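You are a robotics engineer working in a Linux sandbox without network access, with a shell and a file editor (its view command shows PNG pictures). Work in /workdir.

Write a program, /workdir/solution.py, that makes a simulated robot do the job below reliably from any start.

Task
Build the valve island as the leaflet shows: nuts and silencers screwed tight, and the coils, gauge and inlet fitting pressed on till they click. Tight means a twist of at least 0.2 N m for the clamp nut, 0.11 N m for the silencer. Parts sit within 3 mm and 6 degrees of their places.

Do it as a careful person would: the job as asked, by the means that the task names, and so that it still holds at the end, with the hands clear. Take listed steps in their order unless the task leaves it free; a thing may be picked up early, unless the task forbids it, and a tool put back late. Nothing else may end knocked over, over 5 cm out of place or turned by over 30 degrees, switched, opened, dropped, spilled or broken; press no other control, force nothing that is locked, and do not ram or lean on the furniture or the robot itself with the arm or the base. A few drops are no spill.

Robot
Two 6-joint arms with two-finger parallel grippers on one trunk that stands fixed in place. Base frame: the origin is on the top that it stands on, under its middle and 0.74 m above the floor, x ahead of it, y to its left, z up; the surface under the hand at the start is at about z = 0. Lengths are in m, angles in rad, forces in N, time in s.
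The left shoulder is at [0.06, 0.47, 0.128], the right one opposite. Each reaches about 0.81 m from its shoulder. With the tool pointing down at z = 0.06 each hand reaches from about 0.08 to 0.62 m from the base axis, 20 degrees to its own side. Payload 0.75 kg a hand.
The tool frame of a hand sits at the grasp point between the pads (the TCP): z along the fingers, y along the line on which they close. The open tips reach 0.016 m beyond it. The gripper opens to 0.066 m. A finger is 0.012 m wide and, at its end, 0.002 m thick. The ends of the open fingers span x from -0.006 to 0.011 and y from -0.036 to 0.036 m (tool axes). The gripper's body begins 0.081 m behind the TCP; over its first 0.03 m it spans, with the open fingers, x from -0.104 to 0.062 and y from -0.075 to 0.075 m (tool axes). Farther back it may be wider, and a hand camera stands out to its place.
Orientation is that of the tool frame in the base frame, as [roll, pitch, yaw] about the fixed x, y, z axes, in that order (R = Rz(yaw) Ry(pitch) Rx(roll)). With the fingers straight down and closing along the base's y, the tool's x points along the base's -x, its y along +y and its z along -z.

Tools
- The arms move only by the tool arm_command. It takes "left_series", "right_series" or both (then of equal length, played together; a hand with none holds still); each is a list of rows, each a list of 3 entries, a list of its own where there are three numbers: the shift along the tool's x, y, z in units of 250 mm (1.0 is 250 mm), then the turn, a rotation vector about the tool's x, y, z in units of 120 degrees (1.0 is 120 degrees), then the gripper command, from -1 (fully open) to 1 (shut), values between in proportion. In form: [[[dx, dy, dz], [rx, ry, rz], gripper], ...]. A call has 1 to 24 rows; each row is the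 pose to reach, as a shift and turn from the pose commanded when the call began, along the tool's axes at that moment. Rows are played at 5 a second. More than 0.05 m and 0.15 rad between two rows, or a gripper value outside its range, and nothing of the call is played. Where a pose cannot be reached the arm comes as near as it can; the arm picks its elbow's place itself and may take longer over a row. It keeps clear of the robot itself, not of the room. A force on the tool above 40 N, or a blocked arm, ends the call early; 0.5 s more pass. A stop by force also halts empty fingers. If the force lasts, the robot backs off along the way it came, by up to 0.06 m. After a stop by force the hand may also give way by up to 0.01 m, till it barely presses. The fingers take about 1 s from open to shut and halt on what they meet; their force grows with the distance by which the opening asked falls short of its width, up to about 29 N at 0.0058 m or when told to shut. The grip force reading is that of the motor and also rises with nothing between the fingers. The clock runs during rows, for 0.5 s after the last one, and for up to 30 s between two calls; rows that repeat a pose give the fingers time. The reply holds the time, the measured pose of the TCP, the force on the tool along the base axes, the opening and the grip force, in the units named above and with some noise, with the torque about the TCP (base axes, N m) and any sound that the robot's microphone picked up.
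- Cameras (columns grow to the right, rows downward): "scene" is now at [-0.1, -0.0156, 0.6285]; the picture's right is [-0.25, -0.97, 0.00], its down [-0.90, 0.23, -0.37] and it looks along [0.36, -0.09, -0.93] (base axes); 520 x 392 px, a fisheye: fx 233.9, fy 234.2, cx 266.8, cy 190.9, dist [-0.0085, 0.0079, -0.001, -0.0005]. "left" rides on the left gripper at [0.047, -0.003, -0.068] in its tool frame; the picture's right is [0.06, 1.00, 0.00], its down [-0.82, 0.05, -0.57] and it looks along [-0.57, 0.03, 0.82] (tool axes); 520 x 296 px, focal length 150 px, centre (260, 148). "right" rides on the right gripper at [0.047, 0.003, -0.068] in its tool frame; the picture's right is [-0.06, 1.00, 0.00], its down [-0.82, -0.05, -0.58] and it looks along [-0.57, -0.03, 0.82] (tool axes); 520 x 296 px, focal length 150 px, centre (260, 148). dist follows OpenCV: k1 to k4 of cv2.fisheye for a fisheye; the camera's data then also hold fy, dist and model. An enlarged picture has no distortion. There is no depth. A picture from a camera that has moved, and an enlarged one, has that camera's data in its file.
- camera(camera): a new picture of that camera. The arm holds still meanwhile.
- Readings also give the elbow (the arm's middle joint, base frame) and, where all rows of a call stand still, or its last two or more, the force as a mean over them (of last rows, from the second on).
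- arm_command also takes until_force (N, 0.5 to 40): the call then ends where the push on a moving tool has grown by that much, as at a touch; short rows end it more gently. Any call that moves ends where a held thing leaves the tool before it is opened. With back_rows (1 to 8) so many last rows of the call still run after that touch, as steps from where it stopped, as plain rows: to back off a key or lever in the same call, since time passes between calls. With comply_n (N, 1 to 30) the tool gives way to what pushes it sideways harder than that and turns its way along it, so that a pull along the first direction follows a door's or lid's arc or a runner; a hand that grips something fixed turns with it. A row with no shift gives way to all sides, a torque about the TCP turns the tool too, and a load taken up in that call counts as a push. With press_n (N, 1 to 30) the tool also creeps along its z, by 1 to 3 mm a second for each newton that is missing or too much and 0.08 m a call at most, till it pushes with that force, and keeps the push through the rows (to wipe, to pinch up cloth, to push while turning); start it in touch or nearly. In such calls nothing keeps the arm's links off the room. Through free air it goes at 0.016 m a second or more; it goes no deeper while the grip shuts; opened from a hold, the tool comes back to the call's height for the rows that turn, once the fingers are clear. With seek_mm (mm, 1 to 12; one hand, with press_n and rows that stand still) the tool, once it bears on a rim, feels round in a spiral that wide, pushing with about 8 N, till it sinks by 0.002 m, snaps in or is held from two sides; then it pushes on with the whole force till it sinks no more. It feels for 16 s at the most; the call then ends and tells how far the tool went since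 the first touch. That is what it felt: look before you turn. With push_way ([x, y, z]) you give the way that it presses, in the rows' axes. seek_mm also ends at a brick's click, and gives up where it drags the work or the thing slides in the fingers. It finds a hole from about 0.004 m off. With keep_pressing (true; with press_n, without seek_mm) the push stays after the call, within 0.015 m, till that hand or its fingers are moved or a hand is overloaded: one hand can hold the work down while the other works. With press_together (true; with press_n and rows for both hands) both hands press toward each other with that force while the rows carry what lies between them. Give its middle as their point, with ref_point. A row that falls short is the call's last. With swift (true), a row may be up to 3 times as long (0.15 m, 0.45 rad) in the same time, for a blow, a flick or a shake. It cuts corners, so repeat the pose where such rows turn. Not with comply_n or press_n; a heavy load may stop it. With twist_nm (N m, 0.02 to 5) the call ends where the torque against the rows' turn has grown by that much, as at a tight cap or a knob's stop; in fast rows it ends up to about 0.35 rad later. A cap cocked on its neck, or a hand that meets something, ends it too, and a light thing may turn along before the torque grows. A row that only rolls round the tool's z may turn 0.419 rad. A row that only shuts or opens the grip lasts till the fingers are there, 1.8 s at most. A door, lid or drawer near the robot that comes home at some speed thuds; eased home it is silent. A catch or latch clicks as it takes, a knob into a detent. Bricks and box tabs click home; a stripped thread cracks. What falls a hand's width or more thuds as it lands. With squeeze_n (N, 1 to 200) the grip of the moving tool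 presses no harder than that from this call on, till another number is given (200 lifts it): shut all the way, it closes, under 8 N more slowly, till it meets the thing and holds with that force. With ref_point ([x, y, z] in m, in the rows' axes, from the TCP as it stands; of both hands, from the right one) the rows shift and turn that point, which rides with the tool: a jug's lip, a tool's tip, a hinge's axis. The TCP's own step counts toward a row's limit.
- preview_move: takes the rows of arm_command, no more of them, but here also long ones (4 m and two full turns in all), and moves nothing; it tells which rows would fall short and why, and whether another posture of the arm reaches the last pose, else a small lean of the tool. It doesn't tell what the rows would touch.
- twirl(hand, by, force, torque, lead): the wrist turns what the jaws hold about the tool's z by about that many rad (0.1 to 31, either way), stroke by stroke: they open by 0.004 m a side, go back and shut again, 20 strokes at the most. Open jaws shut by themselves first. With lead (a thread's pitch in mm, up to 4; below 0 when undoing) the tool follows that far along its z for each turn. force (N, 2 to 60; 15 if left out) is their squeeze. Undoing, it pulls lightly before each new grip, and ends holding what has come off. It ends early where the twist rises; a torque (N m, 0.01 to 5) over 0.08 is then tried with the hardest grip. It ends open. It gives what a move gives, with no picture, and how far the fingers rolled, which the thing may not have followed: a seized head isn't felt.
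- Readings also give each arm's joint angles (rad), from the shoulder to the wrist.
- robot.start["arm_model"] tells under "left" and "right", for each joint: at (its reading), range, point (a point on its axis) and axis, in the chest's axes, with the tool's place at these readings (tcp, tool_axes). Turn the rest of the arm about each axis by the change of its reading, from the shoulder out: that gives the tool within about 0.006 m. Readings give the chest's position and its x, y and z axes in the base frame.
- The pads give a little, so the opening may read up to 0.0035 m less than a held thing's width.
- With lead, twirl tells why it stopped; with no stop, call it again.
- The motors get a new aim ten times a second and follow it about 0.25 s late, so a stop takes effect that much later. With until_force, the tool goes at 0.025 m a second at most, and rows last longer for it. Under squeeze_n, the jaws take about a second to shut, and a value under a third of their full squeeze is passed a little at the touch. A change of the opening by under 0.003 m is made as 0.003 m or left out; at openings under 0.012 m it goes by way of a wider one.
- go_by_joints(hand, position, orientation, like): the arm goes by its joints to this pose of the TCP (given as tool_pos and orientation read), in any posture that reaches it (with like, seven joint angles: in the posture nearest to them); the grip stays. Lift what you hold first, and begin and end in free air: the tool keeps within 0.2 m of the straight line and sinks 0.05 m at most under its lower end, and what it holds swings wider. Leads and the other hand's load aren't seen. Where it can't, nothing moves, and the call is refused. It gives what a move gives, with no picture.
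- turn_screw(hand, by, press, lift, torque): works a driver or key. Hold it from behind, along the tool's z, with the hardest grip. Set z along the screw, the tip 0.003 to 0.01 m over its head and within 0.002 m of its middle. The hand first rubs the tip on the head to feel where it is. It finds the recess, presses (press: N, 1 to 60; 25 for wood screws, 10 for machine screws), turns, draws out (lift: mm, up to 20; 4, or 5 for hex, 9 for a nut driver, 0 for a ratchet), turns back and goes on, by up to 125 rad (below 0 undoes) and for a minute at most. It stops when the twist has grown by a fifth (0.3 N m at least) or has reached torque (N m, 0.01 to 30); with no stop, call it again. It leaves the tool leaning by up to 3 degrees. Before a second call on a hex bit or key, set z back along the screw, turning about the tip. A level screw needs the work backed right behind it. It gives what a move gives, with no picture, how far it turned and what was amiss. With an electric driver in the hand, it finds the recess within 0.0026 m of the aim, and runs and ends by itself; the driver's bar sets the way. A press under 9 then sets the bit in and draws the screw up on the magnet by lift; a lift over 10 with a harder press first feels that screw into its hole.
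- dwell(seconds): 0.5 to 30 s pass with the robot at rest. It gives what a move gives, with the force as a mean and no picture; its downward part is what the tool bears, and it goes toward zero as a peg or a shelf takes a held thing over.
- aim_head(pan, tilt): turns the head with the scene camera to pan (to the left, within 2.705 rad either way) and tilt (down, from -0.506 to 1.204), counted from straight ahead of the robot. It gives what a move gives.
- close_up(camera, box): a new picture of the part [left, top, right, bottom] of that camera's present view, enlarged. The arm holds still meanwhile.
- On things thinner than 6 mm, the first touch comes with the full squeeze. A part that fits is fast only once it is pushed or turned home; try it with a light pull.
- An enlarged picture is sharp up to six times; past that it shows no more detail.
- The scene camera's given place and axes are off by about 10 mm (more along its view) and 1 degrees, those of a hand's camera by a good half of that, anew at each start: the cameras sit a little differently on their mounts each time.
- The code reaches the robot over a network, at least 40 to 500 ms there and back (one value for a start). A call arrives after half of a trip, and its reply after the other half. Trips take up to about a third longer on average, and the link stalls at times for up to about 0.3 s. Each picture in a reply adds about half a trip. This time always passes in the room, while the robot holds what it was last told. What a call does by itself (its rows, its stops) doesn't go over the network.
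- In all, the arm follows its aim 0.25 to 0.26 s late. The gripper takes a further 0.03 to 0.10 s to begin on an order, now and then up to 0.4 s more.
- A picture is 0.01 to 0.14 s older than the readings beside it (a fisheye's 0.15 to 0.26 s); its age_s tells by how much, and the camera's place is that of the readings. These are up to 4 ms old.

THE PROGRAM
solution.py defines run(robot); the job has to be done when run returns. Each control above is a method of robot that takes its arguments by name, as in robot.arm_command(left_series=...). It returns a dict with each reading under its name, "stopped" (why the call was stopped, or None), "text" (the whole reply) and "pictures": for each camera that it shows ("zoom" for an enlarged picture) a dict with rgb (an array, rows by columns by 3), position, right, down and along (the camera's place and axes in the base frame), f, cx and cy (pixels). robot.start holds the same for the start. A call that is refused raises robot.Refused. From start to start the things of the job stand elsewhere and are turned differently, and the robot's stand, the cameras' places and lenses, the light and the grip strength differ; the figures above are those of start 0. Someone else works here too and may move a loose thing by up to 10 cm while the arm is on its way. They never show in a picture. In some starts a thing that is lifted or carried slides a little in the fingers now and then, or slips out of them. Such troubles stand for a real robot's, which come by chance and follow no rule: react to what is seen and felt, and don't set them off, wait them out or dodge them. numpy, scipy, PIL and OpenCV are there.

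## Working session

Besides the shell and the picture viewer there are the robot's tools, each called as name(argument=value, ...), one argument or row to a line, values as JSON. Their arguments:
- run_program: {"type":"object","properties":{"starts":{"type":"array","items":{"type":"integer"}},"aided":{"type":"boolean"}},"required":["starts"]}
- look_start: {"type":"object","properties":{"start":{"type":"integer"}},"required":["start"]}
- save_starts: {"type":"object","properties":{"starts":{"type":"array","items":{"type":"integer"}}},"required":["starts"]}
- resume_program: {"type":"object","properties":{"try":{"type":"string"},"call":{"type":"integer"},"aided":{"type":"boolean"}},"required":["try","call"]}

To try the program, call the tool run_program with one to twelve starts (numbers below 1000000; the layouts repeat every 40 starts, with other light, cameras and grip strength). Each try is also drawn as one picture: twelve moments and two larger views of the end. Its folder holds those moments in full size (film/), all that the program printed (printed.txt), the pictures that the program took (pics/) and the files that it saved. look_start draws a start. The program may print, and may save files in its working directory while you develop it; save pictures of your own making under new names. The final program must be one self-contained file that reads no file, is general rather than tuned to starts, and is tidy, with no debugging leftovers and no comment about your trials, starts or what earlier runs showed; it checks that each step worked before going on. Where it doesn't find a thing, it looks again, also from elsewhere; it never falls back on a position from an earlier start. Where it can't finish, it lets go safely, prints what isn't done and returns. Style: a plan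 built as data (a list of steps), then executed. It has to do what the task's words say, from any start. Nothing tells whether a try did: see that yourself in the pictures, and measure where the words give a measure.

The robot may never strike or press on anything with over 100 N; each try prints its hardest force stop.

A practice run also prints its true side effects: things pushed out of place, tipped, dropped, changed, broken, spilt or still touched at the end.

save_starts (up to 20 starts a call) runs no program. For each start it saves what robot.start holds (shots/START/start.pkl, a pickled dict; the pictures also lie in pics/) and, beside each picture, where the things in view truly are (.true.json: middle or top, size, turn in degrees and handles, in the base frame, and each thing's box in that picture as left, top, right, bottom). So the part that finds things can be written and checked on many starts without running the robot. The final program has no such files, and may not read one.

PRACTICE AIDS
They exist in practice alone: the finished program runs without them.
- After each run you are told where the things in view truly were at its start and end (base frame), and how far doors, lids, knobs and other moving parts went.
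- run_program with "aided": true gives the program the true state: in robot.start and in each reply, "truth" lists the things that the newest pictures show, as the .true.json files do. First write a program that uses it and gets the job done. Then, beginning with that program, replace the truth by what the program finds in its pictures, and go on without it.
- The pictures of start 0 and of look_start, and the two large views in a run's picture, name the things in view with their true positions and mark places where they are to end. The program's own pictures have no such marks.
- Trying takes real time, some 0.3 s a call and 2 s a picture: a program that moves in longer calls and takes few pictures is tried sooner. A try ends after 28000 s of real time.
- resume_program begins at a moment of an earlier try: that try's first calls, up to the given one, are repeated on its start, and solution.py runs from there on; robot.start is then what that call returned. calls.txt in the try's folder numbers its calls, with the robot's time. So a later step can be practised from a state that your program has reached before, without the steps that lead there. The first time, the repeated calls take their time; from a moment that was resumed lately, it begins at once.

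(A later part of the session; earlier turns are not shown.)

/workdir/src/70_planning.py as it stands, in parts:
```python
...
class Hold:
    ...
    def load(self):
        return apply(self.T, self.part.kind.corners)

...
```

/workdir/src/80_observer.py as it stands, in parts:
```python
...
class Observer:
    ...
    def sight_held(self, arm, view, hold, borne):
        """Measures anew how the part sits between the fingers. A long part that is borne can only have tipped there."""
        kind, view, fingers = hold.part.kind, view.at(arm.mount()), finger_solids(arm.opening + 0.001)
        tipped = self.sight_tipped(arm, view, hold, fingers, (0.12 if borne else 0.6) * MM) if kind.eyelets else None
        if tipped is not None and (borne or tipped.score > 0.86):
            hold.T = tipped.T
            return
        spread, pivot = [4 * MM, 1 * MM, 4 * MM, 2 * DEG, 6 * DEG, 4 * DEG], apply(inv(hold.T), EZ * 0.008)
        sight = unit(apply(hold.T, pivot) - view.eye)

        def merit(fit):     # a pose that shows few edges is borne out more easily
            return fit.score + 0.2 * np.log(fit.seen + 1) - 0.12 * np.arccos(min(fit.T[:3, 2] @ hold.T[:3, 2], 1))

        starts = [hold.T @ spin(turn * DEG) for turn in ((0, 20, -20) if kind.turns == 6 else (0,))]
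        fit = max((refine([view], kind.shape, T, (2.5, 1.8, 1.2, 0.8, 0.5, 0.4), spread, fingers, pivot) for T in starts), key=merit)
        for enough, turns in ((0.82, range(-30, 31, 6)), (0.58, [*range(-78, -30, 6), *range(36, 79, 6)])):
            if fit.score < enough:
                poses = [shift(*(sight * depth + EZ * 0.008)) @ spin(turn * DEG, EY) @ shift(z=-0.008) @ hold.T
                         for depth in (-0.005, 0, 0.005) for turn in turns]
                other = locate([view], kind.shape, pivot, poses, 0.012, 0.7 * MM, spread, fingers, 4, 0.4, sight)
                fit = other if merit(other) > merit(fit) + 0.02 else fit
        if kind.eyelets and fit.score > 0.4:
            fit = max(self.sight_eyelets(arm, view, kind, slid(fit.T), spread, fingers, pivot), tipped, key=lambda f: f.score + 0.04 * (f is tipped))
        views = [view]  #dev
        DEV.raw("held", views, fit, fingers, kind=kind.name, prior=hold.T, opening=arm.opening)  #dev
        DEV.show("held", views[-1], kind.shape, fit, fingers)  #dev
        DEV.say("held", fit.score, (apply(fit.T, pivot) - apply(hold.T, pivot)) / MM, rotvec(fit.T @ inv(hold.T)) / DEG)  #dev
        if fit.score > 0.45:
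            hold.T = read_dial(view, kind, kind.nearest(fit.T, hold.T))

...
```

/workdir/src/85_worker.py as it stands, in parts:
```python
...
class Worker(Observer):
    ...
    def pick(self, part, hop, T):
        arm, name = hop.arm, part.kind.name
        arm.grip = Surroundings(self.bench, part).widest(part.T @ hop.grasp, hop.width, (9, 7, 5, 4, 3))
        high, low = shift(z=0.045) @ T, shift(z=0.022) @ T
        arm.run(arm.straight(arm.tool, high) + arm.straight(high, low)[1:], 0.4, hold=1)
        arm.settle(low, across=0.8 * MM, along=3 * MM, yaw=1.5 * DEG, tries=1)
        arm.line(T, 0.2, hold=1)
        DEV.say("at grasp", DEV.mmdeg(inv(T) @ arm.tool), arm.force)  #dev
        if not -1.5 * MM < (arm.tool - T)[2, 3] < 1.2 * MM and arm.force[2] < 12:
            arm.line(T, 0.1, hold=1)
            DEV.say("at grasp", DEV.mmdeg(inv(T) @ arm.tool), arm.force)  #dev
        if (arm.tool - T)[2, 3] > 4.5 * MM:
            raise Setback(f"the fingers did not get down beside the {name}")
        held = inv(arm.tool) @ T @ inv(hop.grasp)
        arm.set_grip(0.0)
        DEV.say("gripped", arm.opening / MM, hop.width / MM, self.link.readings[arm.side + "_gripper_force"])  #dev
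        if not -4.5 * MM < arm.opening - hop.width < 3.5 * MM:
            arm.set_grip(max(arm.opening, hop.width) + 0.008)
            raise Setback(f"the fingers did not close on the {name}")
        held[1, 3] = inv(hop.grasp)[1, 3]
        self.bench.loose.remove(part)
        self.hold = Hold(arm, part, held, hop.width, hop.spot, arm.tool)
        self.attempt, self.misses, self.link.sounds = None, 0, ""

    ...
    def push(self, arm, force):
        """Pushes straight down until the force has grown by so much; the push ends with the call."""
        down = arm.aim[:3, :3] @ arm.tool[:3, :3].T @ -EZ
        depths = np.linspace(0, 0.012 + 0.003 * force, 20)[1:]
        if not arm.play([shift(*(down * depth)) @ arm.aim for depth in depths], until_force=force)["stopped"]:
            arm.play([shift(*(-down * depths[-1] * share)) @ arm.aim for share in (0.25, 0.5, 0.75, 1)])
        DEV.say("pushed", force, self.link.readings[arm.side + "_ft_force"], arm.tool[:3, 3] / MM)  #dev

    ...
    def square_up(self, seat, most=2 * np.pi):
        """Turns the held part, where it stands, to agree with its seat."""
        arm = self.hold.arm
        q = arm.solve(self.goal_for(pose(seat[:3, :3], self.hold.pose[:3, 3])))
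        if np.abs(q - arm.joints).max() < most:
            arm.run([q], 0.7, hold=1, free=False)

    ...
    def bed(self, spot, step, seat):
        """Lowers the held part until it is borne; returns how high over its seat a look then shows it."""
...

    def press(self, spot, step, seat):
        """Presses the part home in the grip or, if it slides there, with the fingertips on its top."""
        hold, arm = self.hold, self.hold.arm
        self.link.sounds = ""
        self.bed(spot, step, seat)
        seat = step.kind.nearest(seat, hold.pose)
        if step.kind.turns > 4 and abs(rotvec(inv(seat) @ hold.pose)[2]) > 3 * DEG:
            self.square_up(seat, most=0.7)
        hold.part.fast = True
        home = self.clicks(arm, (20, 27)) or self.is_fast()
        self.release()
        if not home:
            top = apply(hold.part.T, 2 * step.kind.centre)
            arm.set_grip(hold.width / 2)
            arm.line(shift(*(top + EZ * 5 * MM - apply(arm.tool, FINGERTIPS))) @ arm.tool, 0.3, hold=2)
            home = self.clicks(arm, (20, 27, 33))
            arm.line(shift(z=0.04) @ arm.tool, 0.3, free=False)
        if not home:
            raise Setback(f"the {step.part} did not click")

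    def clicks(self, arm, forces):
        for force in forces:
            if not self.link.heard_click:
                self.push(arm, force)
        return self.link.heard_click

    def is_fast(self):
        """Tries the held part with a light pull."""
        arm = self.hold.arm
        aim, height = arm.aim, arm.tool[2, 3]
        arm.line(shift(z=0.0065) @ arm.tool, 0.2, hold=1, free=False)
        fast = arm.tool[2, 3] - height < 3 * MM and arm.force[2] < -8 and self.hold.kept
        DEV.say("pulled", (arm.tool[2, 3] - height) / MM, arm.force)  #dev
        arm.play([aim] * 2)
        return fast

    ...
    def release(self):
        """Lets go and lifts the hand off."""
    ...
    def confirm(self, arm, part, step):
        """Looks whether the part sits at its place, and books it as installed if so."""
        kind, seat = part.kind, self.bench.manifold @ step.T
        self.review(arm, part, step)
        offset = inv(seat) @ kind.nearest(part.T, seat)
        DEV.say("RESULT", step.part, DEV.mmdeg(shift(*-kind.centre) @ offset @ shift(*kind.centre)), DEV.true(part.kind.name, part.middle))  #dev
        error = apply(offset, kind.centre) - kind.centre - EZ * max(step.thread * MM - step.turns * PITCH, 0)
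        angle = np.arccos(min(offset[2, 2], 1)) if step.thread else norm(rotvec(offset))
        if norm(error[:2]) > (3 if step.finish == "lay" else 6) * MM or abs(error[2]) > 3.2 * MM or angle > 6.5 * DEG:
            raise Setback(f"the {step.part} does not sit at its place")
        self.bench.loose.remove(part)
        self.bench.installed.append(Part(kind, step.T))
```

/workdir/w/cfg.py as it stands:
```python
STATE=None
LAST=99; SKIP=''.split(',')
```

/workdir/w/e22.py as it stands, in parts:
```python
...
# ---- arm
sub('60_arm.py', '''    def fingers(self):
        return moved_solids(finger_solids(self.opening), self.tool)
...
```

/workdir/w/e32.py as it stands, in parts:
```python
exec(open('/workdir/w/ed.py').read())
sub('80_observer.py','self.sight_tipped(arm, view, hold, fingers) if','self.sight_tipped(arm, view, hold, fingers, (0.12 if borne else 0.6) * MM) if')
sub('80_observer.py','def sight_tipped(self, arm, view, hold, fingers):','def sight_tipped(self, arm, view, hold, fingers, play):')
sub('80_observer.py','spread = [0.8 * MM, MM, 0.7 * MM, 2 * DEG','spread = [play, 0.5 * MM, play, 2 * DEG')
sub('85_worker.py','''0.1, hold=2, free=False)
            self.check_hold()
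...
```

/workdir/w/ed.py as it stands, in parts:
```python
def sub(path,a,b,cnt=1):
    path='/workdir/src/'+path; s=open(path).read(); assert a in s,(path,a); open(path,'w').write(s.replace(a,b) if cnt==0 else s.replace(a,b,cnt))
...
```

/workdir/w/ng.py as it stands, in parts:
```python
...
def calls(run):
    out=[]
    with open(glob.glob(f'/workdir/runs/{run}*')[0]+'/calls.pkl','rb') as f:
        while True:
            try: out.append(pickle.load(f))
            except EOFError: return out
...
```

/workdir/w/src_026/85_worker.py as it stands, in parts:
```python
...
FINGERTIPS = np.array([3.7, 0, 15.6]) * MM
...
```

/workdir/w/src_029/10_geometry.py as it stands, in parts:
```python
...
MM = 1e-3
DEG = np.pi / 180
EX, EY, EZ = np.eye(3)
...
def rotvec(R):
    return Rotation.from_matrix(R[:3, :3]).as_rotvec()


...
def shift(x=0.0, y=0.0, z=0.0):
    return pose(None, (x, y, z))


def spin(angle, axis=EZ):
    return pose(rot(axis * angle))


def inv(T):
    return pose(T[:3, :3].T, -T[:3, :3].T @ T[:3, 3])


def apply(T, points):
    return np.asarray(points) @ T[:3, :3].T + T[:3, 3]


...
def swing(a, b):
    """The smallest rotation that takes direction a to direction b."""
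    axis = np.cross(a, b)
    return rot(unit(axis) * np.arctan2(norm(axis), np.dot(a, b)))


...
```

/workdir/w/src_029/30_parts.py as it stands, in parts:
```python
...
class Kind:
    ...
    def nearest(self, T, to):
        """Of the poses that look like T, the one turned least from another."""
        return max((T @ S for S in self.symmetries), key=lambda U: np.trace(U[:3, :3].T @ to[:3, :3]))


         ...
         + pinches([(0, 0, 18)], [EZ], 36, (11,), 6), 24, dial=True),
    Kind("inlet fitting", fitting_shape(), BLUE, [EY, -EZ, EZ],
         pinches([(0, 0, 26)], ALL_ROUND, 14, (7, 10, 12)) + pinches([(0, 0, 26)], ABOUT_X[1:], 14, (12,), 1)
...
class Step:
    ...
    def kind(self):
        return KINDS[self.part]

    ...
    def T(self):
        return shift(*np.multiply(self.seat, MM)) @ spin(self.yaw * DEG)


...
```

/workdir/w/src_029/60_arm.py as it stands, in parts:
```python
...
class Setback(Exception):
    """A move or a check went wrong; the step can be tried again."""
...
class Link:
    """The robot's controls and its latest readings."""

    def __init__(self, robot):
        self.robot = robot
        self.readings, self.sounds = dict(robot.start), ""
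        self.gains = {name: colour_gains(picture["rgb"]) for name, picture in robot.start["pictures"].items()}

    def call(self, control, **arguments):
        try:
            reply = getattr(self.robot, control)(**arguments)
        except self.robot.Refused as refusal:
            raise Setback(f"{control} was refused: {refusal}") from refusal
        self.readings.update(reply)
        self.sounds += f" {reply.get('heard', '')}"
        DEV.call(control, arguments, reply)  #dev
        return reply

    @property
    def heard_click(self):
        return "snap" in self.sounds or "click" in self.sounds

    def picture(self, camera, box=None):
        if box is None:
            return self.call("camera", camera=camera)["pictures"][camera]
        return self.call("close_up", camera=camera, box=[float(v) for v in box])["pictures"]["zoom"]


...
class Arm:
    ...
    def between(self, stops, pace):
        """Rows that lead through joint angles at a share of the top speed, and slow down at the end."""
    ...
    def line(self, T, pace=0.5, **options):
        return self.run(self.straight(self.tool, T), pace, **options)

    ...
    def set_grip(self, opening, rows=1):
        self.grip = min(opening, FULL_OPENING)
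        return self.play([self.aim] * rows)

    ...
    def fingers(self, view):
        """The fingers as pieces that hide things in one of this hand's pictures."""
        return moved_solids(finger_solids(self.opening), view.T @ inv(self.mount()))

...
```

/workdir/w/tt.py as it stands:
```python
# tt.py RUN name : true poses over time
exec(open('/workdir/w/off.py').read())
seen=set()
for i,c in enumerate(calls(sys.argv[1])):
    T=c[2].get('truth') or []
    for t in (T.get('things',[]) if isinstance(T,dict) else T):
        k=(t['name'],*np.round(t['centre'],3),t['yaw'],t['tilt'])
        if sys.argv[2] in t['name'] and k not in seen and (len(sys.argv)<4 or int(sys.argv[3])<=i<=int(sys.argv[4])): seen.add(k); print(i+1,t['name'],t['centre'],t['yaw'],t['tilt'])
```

```bash
cd /workdir; cat > w/e33.py <<'E'
exec(open('/workdir/w/ed.py').read())
sub('60_arm.py','''        self.readings, self.sounds = dict(robot.start), ""
''','''        self.readings = dict(robot.start)
        self.clicked = False    # the last push fit that was heard clicked home, and did not pop out
''')
sub('60_arm.py','''        self.sounds += f" {reply.get('heard', '')}"
''','''        for sound in re.findall("snap|click|pop", str(reply.get("heard"))):
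            self.clicked = sound != "pop"
''')
between('60_arm.py','''    @property
    def heard_click''','''    def picture''','')
sub('85_worker.py','''self.attempt, self.misses, self.link.sounds = None, 0, ""''','''self.attempt, self.misses = None, 0''')
between('85_worker.py','''    def press(self''','''    def is_fast''','''    def press(self, spot, step, seat):
        """Presses the part home in the grip and, unless it has clicked and stays so, with the fingertips on its top."""
        hold, arm, link = self.hold, self.hold.arm, self.link
        link.clicked = False
        self.bed(spot, step, seat)
        seat = step.kind.nearest(seat, hold.pose)
        if step.kind.turns > 4 and abs(rotvec(inv(seat) @ hold.pose)[2]) > 3 * DEG:
            self.square_up(seat, most=0.7)
        hold.part.fast = True
        self.push_till_click(arm, (20, 27))
        link.clicked = link.clicked or self.is_fast()
        self.release()
        if not link.clicked:
            top = apply(hold.part.T, 2 * step.kind.centre)
            arm.set_grip(hold.width / 2)
            arm.line(shift(*(top + EZ * 5 * MM - apply(arm.tool, FINGERTIPS))) @ arm.tool, 0.3, hold=2)
            self.push_till_click(arm, (20, 27, 33))
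            arm.line(shift(z=0.04) @ arm.tool, 0.3, free=False)
        if not link.clicked:
            raise Setback(f"the {step.part} did not click")

    def push_till_click(self, arm, forces):
        for force in forces:
            if not self.link.clicked:
                self.push(arm, force)

''')
sub('80_observer.py','''        starts = [hold.T @ spin(turn * DEG) for turn in ((0, 20, -20) if kind.turns == 6 else (0,))]
''','''        starts = [hold.T @ spin(turn * DEG) for turn in ((0, 20, -20) if kind.turns == 6 and not borne else (0,))]
''')
sub('80_observer.py','''        if fit.score > 0.45:
            hold.T = read_dial''','''        if borne and kind.turns == 6:       # its corners do not stand out against the manifold
            fit.T[:3, :3] = swing(hold.T[:3, 2], fit.T[:3, 2]) @ hold.T[:3, :3]
        if fit.score > 0.45:
            hold.T = read_dial''')
sub('80_observer.py','''sits between the fingers. A long part that is borne can only have tipped there."""''','''sits between the fingers; borne tells that it is down at its spot."""''')
sub('85_worker.py','or angle > 6.5 * DEG:','or angle > 5 * DEG:')
E
python3 w/e33.py; grep -n "sounds\|heard_click" src/*; python3 - <<'E'
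import pickle,collections
c=collections.Counter()
with open('/workdir/runs/029_start21/calls.pkl','rb') as f:
    while True:
        try: k,a,r=pickle.load(f)
        except EOFError: break
        if 'heard' in r or 'heard' in r['text']: c[(k,repr(r.get('heard')))]+=1
print(c)
E
awk '/STEP 19 /{p=1} p' runs/029_start18/log.txt | grep -v "lowered\|island\|settled" | sed 's/  */ /g; s/\[ /[/g; s/ [0-9]*s\]/]/; s/checked [0-9]*//; s/inlet fitting//' | cut -c1-135 | head -60; python3 w/tt.py 029_start18 "inlet fitting" | tail -12
```

```text
Counter({('arm_command', "'snap'"): 9, ('arm_command', "'pop'"): 3})
[1128] STEP 19 
[1139] survey [] missing [''] strays [[0.304, 0.009, 0.0], [0.304, 0.051, 0.0]]
[1248] hop  left cost 22.8 legs 3 slant 75.0  [-14.89 121.93 6.71 -88.77 13.37 1.2 ] -> [121.7 -104.38 7.36 -85.13 30.42 -16.22]
[1252] part  0.0 [0. 0. 0.] low 0.0
[1252] SETBACK the  is not where it was
[1264] survey [] missing [''] strays [[0.304, 0.009, 0.0], [0.304, 0.051, 0.0]]
[1334] drag  1.13 ('right', array([283.01, -366.51, 30.2 , 62.7 , -151.38, 9.48]), array([-0., -40., 0.]))
[1336] part  0.48 [-7.16 1.75 -0.01] low -0.37
[1336] SETBACK the  is not where it was
[1348] survey [] missing [''] strays [[0.304, 0.009, 0.0], [0.304, 0.051, 0.0]]
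[1476] SETBACK no  is to be found
[1487] survey [] missing [''] strays [[0.304, 0.009, 0.0], [0.304, 0.051, 0.0]]
[1513] drag  1.32 ('right', array([281.52, -363.93, 31.88, 100.86, -131.44, 15.24]), array([10.35, -38.64, 0. ]))
[1515] part  0.51 [-7.59 0.36 -0.14] low 0.31
[1516] neighbours 1 0.6 816.53 [0.67 -8.49 4.37] [-0.39 -0.46 0.17]
[1516] SETBACK no hand could take the  where it lay
[1517] drag  inf None
[1519] SETBACK no hand could take the  where it lay
[1530] survey [] missing [''] strays [[0.304, 0.009, 0.0], [0.304, 0.051, 0.0]]
[1557] drag  1.2 ('right', array([281.38, -364.25, 31.87, 100.86, -131.44, 15.24]), array([10.35, -38.64, 0. ]))
[1559] part  0.49 [-7.8 1.89 -0.14] low -0.14
[1559] SETBACK the  is not where it was
[1571] survey [] missing [''] strays [[0.304, 0.009, 0.0], [0.304, 0.051, 0.0]]
[1698] SETBACK no  is to be found
[1709] survey [] missing [''] strays [[0.304, 0.009, 0.0], [0.304, 0.051, 0.0]]
[1830] SETBACK no  is to be found
[1830] FAILED 19 
[1831] saved real 2744 cpu 482
[1831] END
[1837] VERDICT gauge:[0 0 0] y134 t0; :?
1131 inlet fitting [0.294, -0.121, 0.014] 55.0 91
```

```bash
cd /workdir; ls runs/029_start18/; ls runs/029_start18/dbg | grep -E "survey" | tr '\n' ' '; python3 w/sh.py 029_start18 1 1 survey 1130 1140; cp w/c.png w/a.png; python3 - <<'E'
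from PIL import Image
import glob
print(Image.open('/workdir/w/a.png').size); print(sorted(glob.glob('/workdir/runs/029_start18/pics/*'))[-8:])
E
cat src/50_bench.py
```

```text
calls.pkl
calls.txt
dbg
film
film.png
log.txt
pics
printed.txt
raw.pkl
solution.py
st
0039_024_survey.jpg 1139_218_survey.jpg 1264_223_survey.jpg 1348_249_survey.jpg 1487_293_survey.jpg 1530_305_survey.jpg 1571_315_survey.jpg 1709_359_survey.jpg 1
(1560, 880)
['/workdir/runs/029_start18/pics/975_left.json', '/workdir/runs/029_start18/pics/975_left.png', '/workdir/runs/029_start18/pics/980_zoom.json', '/workdir/runs/029_start18/pics/980_zoom.png', '/workdir/runs/029_start18/pics/981_left.json', '/workdir/runs/029_start18/pics/981_left.png', '/workdir/runs/029_start18/pics/997_zoom.json', '/workdir/runs/029_start18/pics/997_zoom.png']

# ---------------------------------------------------------------- the bench as it is believed to be

SHOULDERS = {"left": np.array([0.06, 0.47, 0.128]), "right": np.array([0.06, -0.47, 0.128])}
FROM_ABOVE = np.array([[0.0, -1, 0], [-1, 0, 0], [0, 0, -1]])
PLAN_CORNER, PLAN_SIZE = np.array([0.76, 0.78]), (1560, 880)
LEAST_SCORE = 0.5


def robot_shape():
    feet = Shape(8).round(53, 0, 12, BLACK).round(42, 12, 60, BLACK)
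    for shoulder in SHOULDERS.values():
        feet.round(106, 0, 3, BLACK, shoulder[:2] / MM).round(66, 3, 165, BLACK, shoulder[:2] / MM)
        feet.box((110, 110), 0, 70, BLACK, shoulder[:2] / MM - (130, 0))
    return Shape.union([(feet, np.eye(4)), (Shape(8).round(26, 50, 520, BLACK), spin(-14 * DEG, EY))])


ROBOT = robot_shape()
STRAY = Shape(4).round(10, 0, 20, BLACK)


def plan_view(views):
    """Pictures from one place, joined as seen from straight above with a millimetre per pixel on the bench."""
    eye = views[0].eye
    centre = (PLAN_CORNER - eye[:2])[::-1] / MM
    rgb = np.full((*PLAN_SIZE[::-1], 3), np.nan, np.float32)
    for view in views:
        inner = View(view.rgb[2:-2, 2:-2], view.f, view.centre - 2, view.T)
        tile = inner.turned(FROM_ABOVE, eye[2] / MM, centre, PLAN_SIZE).rgb
        rgb = np.where(np.isnan(rgb), tile, rgb)
    return View(rgb, eye[2] / MM, centre, pose(FROM_ABOVE, eye))


def silhouette(view, pieces, T=np.eye(4), grow=0):
    """The pixels that convex pieces cover."""
    mask = np.zeros(view.rgb.shape[:2], np.uint8)
    for corners in pieces:
        uv = view.project(apply(T, corners))
        uv = uv[(np.abs(uv) < 9e3).all(1)]
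        if len(uv) > 2:
            hull = cv2.convexHull(np.rint(uv).astype(np.int32))
            cv2.fillConvexPoly(mask, hull, 1)
            if grow:
                cv2.polylines(mask, [hull], True, 1, 2 * grow)
    return mask > 0


def bench_top(plan):
    """The pixels within the outline of the bench's teal top, and those of them that show something else."""
    red, blue, light = chroma(plan.rgb)
    teal, top = (red < -0.19) & (np.abs(blue) < 0.16), np.zeros(light.shape, np.uint8)
    patches = blobs(opened(teal & (light > 45), 9), 1500)
    if patches:
        cv2.fillConvexPoly(top, cv2.convexHull(np.vstack(patches).astype(np.int32)), 1)
        teal &= light > 0.45 * np.median(light[teal])
    top = (cv2.erode(top, np.ones((7, 7))) > 0) & np.isfinite(light)
    return top, top & ~teal


def blobs(mask, least):
    """The connected patches of a mask as arrays of pixels, largest first."""
    count, labels, stats, _ = cv2.connectedComponentsWithStats(mask.astype(np.uint8))
    patches = []
    for i in sorted(range(1, count), key=lambda i: -stats[i, 4]):
        x, y, w, h, area = stats[i]
        if area >= least:
            patches.append(np.argwhere(labels[y:y + h, x:x + w] == i)[:, ::-1] + (x, y))
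    return patches


def opened(mask, width):
    return cv2.morphologyEx(mask.astype(np.uint8), cv2.MORPH_OPEN, np.ones((width, width), np.uint8)) > 0


def closed(mask, width):
    return cv2.morphologyEx(mask.astype(np.uint8), cv2.MORPH_CLOSE, np.ones((width, width), np.uint8)) > 0


def levelled(T, height):
    return pose(rot(EZ * np.arctan2(T[1, 0], T[0, 0])), (T[0, 3], T[1, 3], height))


class Bench:
    """Fixtures and parts; the holder, the rack and installed parts are kept in the manifold's frame."""

    def __init__(self):
        self.manifold = self.holder = self.rack = None
        self.leaflet = Shape()
        self.loose, self.installed = [], []
        self.refuted = []       # (kind, place) where a close look showed no such part
        self.strays = []        # places of things that were noticed but not recognised

    def fixtures(self):
        return [(MANIFOLD, self.manifold), (HOLDER, self.manifold @ self.holder), (RACK, self.manifold @ self.rack)]

    def members(self, without=None):
        """Everything but the robot's arms, as (shape, pose) pairs."""
        return (self.fixtures() + [(ROBOT, np.eye(4)), (self.leaflet, np.eye(4))]
                + [(STRAY, shift(*place)) for place in self.strays]
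                + [(p.kind.shape, p.T) for p in self.loose if p is not without]
                + [(p.kind.shape, self.manifold @ p.T) for p in self.installed if p is not without])

    def solids(self, near, reach, without=None, skip=None):
        """The pieces that may hide something near a point."""
        solids = np.concatenate([moved_solids(s.solid, T) for s, T in self.members(without) if s is not skip])
        return solids[(solids[..., :3] @ near - solids[..., 3]).max(1) < reach]

    def cloud(self, without=None):
        return np.vstack([apply(T, shape.cloud) for shape, T in self.members(without)])

    def missing(self):
        """How many parts of each kind are not accounted for."""
        return {kind: sum(step.kind is kind and not step.again for step in PLAN) - sum(p.kind is kind for p in self.installed + self.loose)
                for kind in KINDS.values()}

    def take_back(self, step):
        """Books the part on a step's seat as one that is to be worked on."""
        part = min(self.installed, key=lambda p: gap(p.T, step.T)[0])
        self.installed.remove(part)
        self.loose.append(Part(part.kind, self.manifold @ part.T, fast=True))
        return self.loose[-1]

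    def island(self):
        """The manifold with what is installed on it, as one shape."""
        return Shape.union([(MANIFOLD, np.eye(4))] + [(p.kind.shape, p.T) for p in self.installed])

    def floors(self, place_at):
        """The heights of the tops that a thing may rest on; place_at tells where it is if it is at a given height."""
        tops, heights = self.fixtures() + [(p.kind.shape, self.manifold @ p.T) for p in self.installed if p.kind.turns <= 2], {0.0}
        for shape, T in tops:
            height = apply(T, shape.pieces[0])[:, 2].max()
            if distance_to(shape.solid[:1], apply(inv(T), [place_at(height + 8 * MM) - EZ * 12 * MM]))[0] < 8 * MM:
                heights.add(round(height, 3))
        return sorted(heights, reverse=True)

    def floors_for(self, part):
        """The heights that a part may rest at, with the believed one first unless that is in the air."""
        floors, believed = self.floors(lambda z: np.r_[part.middle[:2], z]), part.kind.lowest(part.T)
        return [believed] * bool(believed < floors[0] + 0.025) + [floor for floor in floors if abs(floor - believed) > 5 * MM]

    def find_fixtures(self, plan):
        """Finds the manifold with the seal rack and the holder beside it; returns its pose as the camera has it."""
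        steel, fits = closed(plan.paints[STEEL] > 0.5, 3), []
        for patch in blobs(opened(steel, 29), 9000) + blobs(opened(steel, 9), 9000):
            middle, size, angle = cv2.minAreaRect(patch.astype(np.float32))
            if 250 < max(size) < 450 and 50 < min(size) < 170:
                yaw = -np.pi / 2 - angle * DEG + np.pi / 2 * (size[0] < size[1])
                spot = plan.hit(middle, MANIFOLD_TOP * MM)
                for half in (0, np.pi):
                    poses = [pose(rot(EZ * (yaw + half + k * DEG)), spot) for k in range(-9, 10)]
                    fit = locate([plan], MANIFOLD, np.zeros(3), poses, 0.05, 2 * MM, 3 * ON_SUPPORT, finest=1.2)
                    seals = silhouette(plan, [cuboid((-0.45, -0.18), (-0.08, 0.08), (0,))], fit.T)
                    fits.append((fit.score + 0.1 * ramp((plan.paints[GREEN][seals] > 0.5).sum(), 500, 2000), fit.T))
        if not fits or max(score for score, _ in fits) < LEAST_SCORE:
            return None
        T = max(fits, key=lambda item: item[0])[1]
        for name, shape, side, top in (("holder", HOLDER, 1, HOLDER_TOP), ("rack", RACK, -1, RACK_TOP)):
            guess = T @ shift(side * 0.315, -0.02, (top - MANIFOLD_TOP) * MM)
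            fit = locate([plan], shape, np.zeros(3), [guess], 0.06, 2 * MM, 4 * ON_SUPPORT, finest=1.2)
            moved = norm((fit.T - guess)[:2, 3]) > 0.02 and abs((fit.T - guess)[2, 3]) < 6 * MM and fit.score > LEAST_SCORE + 0.1
            setattr(self, name, inv(T) @ (fit.T if moved else guess))
        self.manifold = np.eye(4)
        whole = Shape.union(self.fixtures())
        seen = refine([plan], whole, T, (10, 7, 5, 3, 2, 1.2), [0.02] * 3 + [1.5 * DEG] * 2 + [1], pivot=np.zeros(3)).T
        self.manifold = levelled(seen, MANIFOLD_TOP * MM)
        return seen

    def find_leaflet(self, plan):
        """The leaflet leans back from its foot; it counts as a wall that is somewhat steeper."""
        pale = closed(plan.paints[STEEL] * (plan.rgb[..., 1] > 110) > 0.5, 5)
        pale = opened(pale, 7) & bench_top(plan)[0] & ~silhouette(plan, MANIFOLD.pieces, self.manifold, 10)
        for patch in blobs(pale, 10000)[:1]:
            hull = cv2.approxPolyDP(cv2.convexHull(patch.astype(np.int32)), 8, True)[:, 0]
            corners = np.array([plan.hit(pixel, 0) for pixel in hull])
            sides = [(a, b) for a, b in zip(corners, np.roll(corners, -1, 0)) if norm(b - a) > 0.2]
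            if sides:
                a, b = min(sides, key=lambda side: norm(side[0] + side[1]))
                back = unit(np.cross(b - a, EZ))
                back *= np.sign(back @ a)
                up = np.cos(15 * DEG) * EZ + np.sin(15 * DEG) * back
                wall = Shape(10).box((max(norm(b - a) / MM, 430), 10), 0, 320, STEEL, (0, 4))
                self.leaflet = Shape.union([(wall, pose(np.c_[np.cross(back, EZ), np.cross(up, np.cross(back, EZ)), up], (a + b) / 2))])

    def find_parts(self, plan, view, covered=()):
        """Adds the missing parts that a picture shows; returns where it shows other things that lie about.

        plan is the picture as seen from above; covered holds convex pieces that block the view.
        """
        top, other = bench_top(plan)
        furniture = ROBOT.pieces + self.leaflet.pieces + list(covered)
        free, clear = (top & ~silhouette(plan, furniture, grow=grow) for grow in (3, 16))
        for part in self.loose + [Part(p.kind, self.manifold @ p.T) for p in self.installed]:
            free &= ~silhouette(plan, part.kind.shape.pieces, part.T, 3)
        plain = ~silhouette(plan, Shape.union(self.fixtures()).pieces, grow=2)
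        deck = silhouette(plan, [cuboid((-0.153, 0.153), (-0.032, 0.032), (0,))], self.manifold)
        things = (other & plain) | (plan.paints[:BLACK] > 0.5).any(0) | opened(deck & (plan.paints[BLACK] > 0.7), 13)
        tried = []
        for stage in range(4):
            wanted, candidates = self.missing(), []
            leftovers = [patch.mean(0) for patch in lumps(things & free & clear)]
            for kind in (k for k in KINDS.values() if wanted[k] > 0):
                for pixel in seeds((plan.paints[kind.paint] > 0.5) & things & free, kind) if stage < 2 else leftovers:
                    if not any(k is kind and again == (stage == 3) and norm(pixel - p) < 5 for k, p, again in tried):
                        tried.append((kind, pixel, stage == 3))
                        candidates += self.guesses(view, kind, view.project(plan.hit(pixel, 0)), tumbled=stage == 3)
            while candidates:
                merits = [merit_of(plan, part, things & free, plain & free) if wanted[part.kind] > 0 else 0 for part in candidates]
                part = candidates[np.argmax(merits)]
                if max(merits) < LEAST_SCORE - 0.06 * (stage > 1):
                    break
                self.loose.append(part)
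                wanted[part.kind] -= 1
                free &= ~silhouette(plan, part.kind.shape.pieces, part.T, 3)
                candidates = [p for p, merit in zip(candidates, merits) if merit > 0.3 and p is not part]
        return [plan.hit(patch.mean(0), 0.01) * (1, 1, 0) for patch in lumps(things & free & clear)]

    def guesses(self, view, kind, pixel, tumbled):
        """The best fits of a part at a pixel, one for each support that it may lie on."""
        parts = []
        for floor in self.floors(functools.partial(view.hit, pixel)):
            blockers = self.solids(view.hit(pixel, floor), 0.07 + kind.radius)
            search = locate_tumbled if tumbled else locate_resting
            fit = search([view], kind, pixel, floor, max(0.45 * kind.radius, 0.018), blockers, 1.2)
            sight = apply(fit.T, kind.centre) - view.eye
            T = shift(*(sight * (floor - kind.lowest(fit.T)) / sight[2])) @ fit.T
            buried = (distance_to(blockers, apply(T, kind.cloud[::7]) + EZ * 3 * MM) < -2 * MM).mean() > 0.15
            if not buried and not any(k is kind and norm(apply(T, kind.centre) - place) < 0.012 for k, place in self.refuted):
                parts.append(Part(kind, T, fit.score))
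        return parts


def merit_of(plan, part, things, plain):
    """A fit's score, corrected by how well the part's outline matches what lies on the bench."""
    uv = plan.project(apply(part.T, part.kind.corners))
    (left, top), (right, bottom) = np.clip([uv.min(0) - 8, uv.max(0) + 8], 0, plan.size).astype(int)
    window = np.s_[top:bottom, left:right]
    if part.score < 0.3 or min(right - left, bottom - top) < 12:
        return 0.0
    crop = View(plan.rgb[window], plan.f, plan.centre - (left, top), plan.T)
    inside, near = (silhouette(crop, part.kind.shape.pieces, part.T, grow) for grow in (0, 5))
    common = (inside & things[window]).sum()
    if common < 0.3 * inside.sum() + 1:
        return 0.0
    skin = visible(part.kind.shape, part.T, plan)[1]
    x, y = np.clip(np.rint(plan.project(apply(part.T, skin[:, :3]))), 0, plan.size - 1).astype(int).T
    agreement = np.average(things[y, x] | ~plain[y, x], weights=skin[:, 3]) * common / (near & things[window]).sum()
    return part.score + 0.4 * (agreement - 0.75) + 0.04 * np.log(part.kind.radius / 0.025)


def lumps(mask):
    """The patches of a mask that are about the size of a part."""
    return [patch for patch in blobs(opened(mask, 6), 110) if len(patch) < 5000][:12]


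def seeds(mask, kind):
    """Pixels around which a part of this kind may lie, from the patches of its colour."""
    mask = opened(closed(mask, 3), 2 if kind.area < 200 else 4)
    pixels = []
    for patch in blobs(mask, 0.25 * kind.area):
        length = max(cv2.minAreaRect(patch.astype(np.float32))[1]) * MM
        if len(patch) > 12 * kind.area or length < 0.4 * kind.radius * (kind.area > 200):
            continue
        groups = [patch]
        if length > 3 * kind.radius:
            along = (patch - patch.mean(0)) @ np.linalg.svd(patch - patch.mean(0), full_matrices=False)[2][0]
            groups = np.array_split(patch[np.argsort(along)], 2)
        pixels += [group.mean(0) for group in groups]
    return pixels[:14]
```

View /workdir/w/a.png

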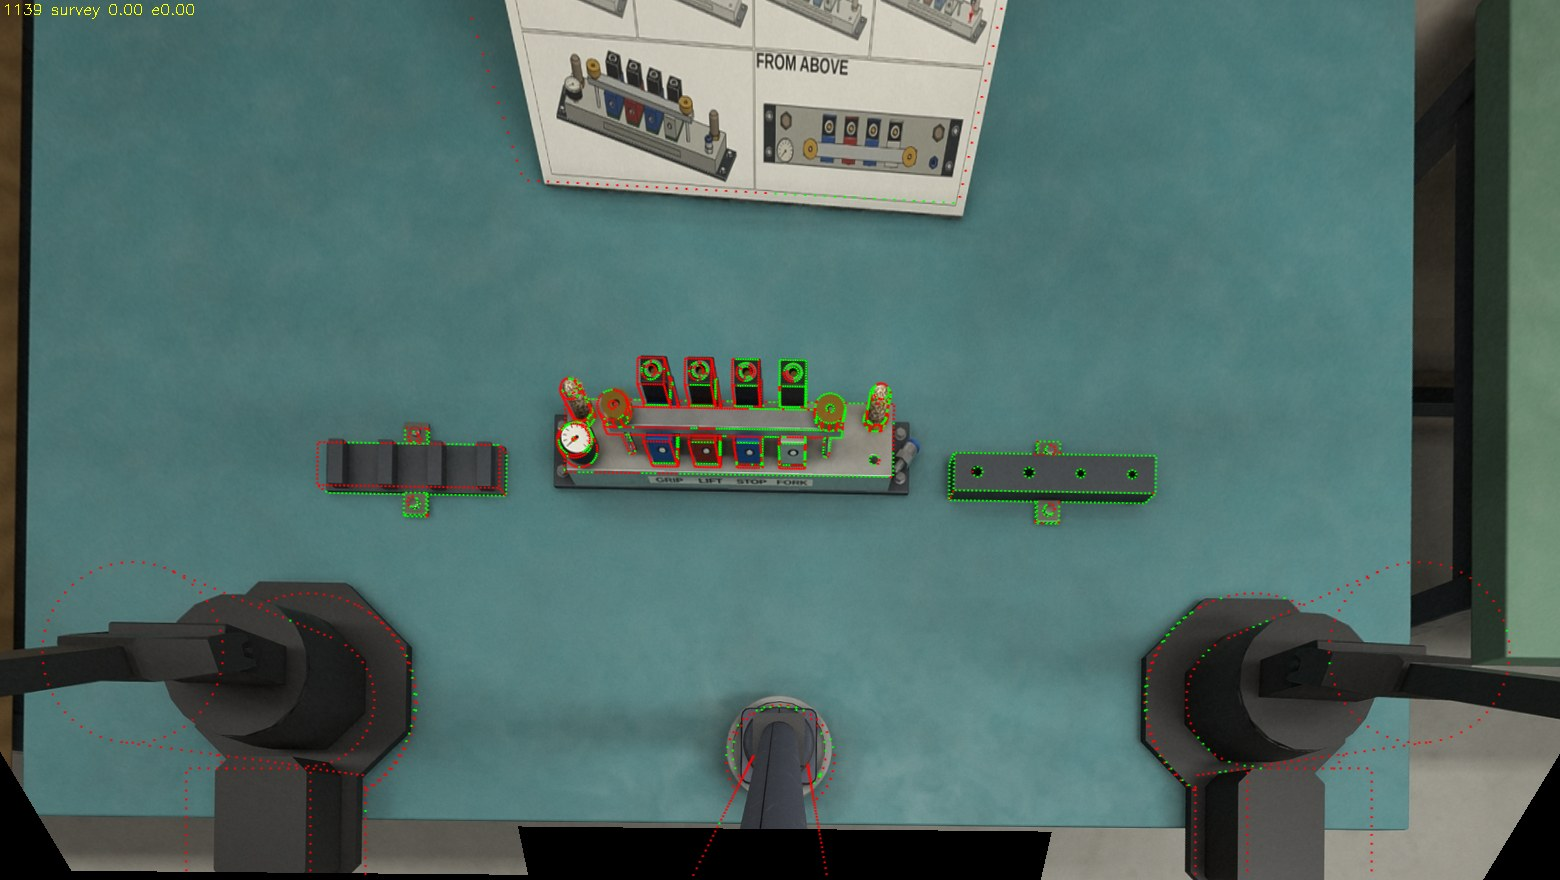

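```bash
cd /workdir; ls; wc -l src/*; cat b.sh; cat build.sh; cat w/res.py
```

```text
__pycache__
b.sh
build.sh
pics
runs
shots
solution.py
src
start0
w
   130 src/10_geometry.py
   243 src/20_shapes.py
   217 src/30_parts.py
   384 src/40_vision.py
   269 src/50_bench.py
   301 src/60_arm.py
   351 src/70_planning.py
   314 src/80_observer.py
   535 src/85_worker.py
    15 src/90_run.py
    52 src/95_dev.py
  2811 total
#!/bin/bash
# b.sh [RUN CALL [LAST [SKIP]]]
cd /workdir; if [ -n "$1" -a "$1" != - ]; then d=$(ls -d runs/$1* | head -1); echo "STATE='/workdir/$d/st/$2.pkl'"; else echo "STATE=None"; fi > w/cfg.py
echo "LAST=${3:-99}; SKIP='$4'.split(',')" >> w/cfg.py; ./build.sh dev w/cfg.py w/res.py; date
#!/bin/bash
# build.sh final | dev [extra files]
cd /workdir
if [ "$1" = final ]; then cat src/[1-8]*.py src/90*.py | grep -v '#dev$' > solution.py; else shift; cat src/[1-9]*.py "$@" > solution.py; fi
python3 -m py_compile solution.py && wc -l solution.py


def work(worker):
    global MOST_TRIES
    MOST_TRIES=8; broken=False
    for k in range(getattr(DEV,'step',0),len(PLAN)):
        step=PLAN[k]
        if step.part in SKIP or broken and k<18: continue
        DEV.say("STEP",k,step.part)
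        if not worker.install(step):
            print("not done:", step.part); DEV.say("FAILED",k,step.part); worker.stand_down(); broken=broken or 2<=k<=10
        DEV.step=k+1; DEV.save(worker)
        if k>=LAST: break
    worker.stand_down(); DEV.say("END"); verdict(worker)
def run(robot):
  try:
    if STATE: w=DEV.load(robot,STATE)
    else: w=Worker(robot); w.prepare(); DEV.save(w)
    work(w)
  except Exception: DEV.say("CRASH",traceback.format_exc()); print(traceback.format_exc())
def verdict(w):
    M=w.bench.manifold; whole=w.link.picture("scene"); seen={}
    for x in (-.14,-.07,0,.07,.14):
        uv=fisheye_pixels(whole,apply(inv(w.head_correction)@M,cuboid((x-.035,x+.035),(-.035,.035),(0,.05))))
        r=w.link.call("close_up",camera="scene",box=[float(v) for v in (*uv.min(0),*uv.max(0))]); T=r.get('truth') or []
        for t in (T.get('things',[]) if isinstance(T,dict) else T): seen[(t['name'],*t['centre'])]=t
    if not seen: return
    yaw=90*round(np.arctan2(M[1,0],M[0,0])/DEG/90); R=rot(EZ*yaw*DEG); rows=[]
    for s in PLAN:
        if s.again: continue
        c=R@apply(s.T,s.kind.centre); L=[t for t in seen.values() if s.part in t['name'] and norm(np.subtract(t['centre'],c+M[:3,3]))<.025]
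        rows.append((s,c,min(L,key=lambda t:norm(np.subtract(t['centre'],c+M[:3,3]))) if L else None))
    o=np.median([np.subtract(t['centre'],c) for s,c,t in rows if t],0); o[2]=.032; out=[]; worst=[0,0]
    for s,c,t in rows:
        if not t: out.append(s.part+':?'); continue
        e=(np.subtract(t['centre'],c)-o)*1e3; per=360/(1 if s.kind.dial else s.kind.turns); a=(t['yaw']-yaw-s.yaw+per/2)%per-per/2
        if s.thread: a=0
        if norm(e)>1.9 or abs(a)>3 or t['tilt']>3 and t['tilt']<177 or s.finish=='press' and s.kind.turns>4: out.append(f"{s.part}:{np.round(e).astype(int)} y{a:.0f} t{t['tilt']}")
    DEV.say("VERDICT",'; '.join(out))
```

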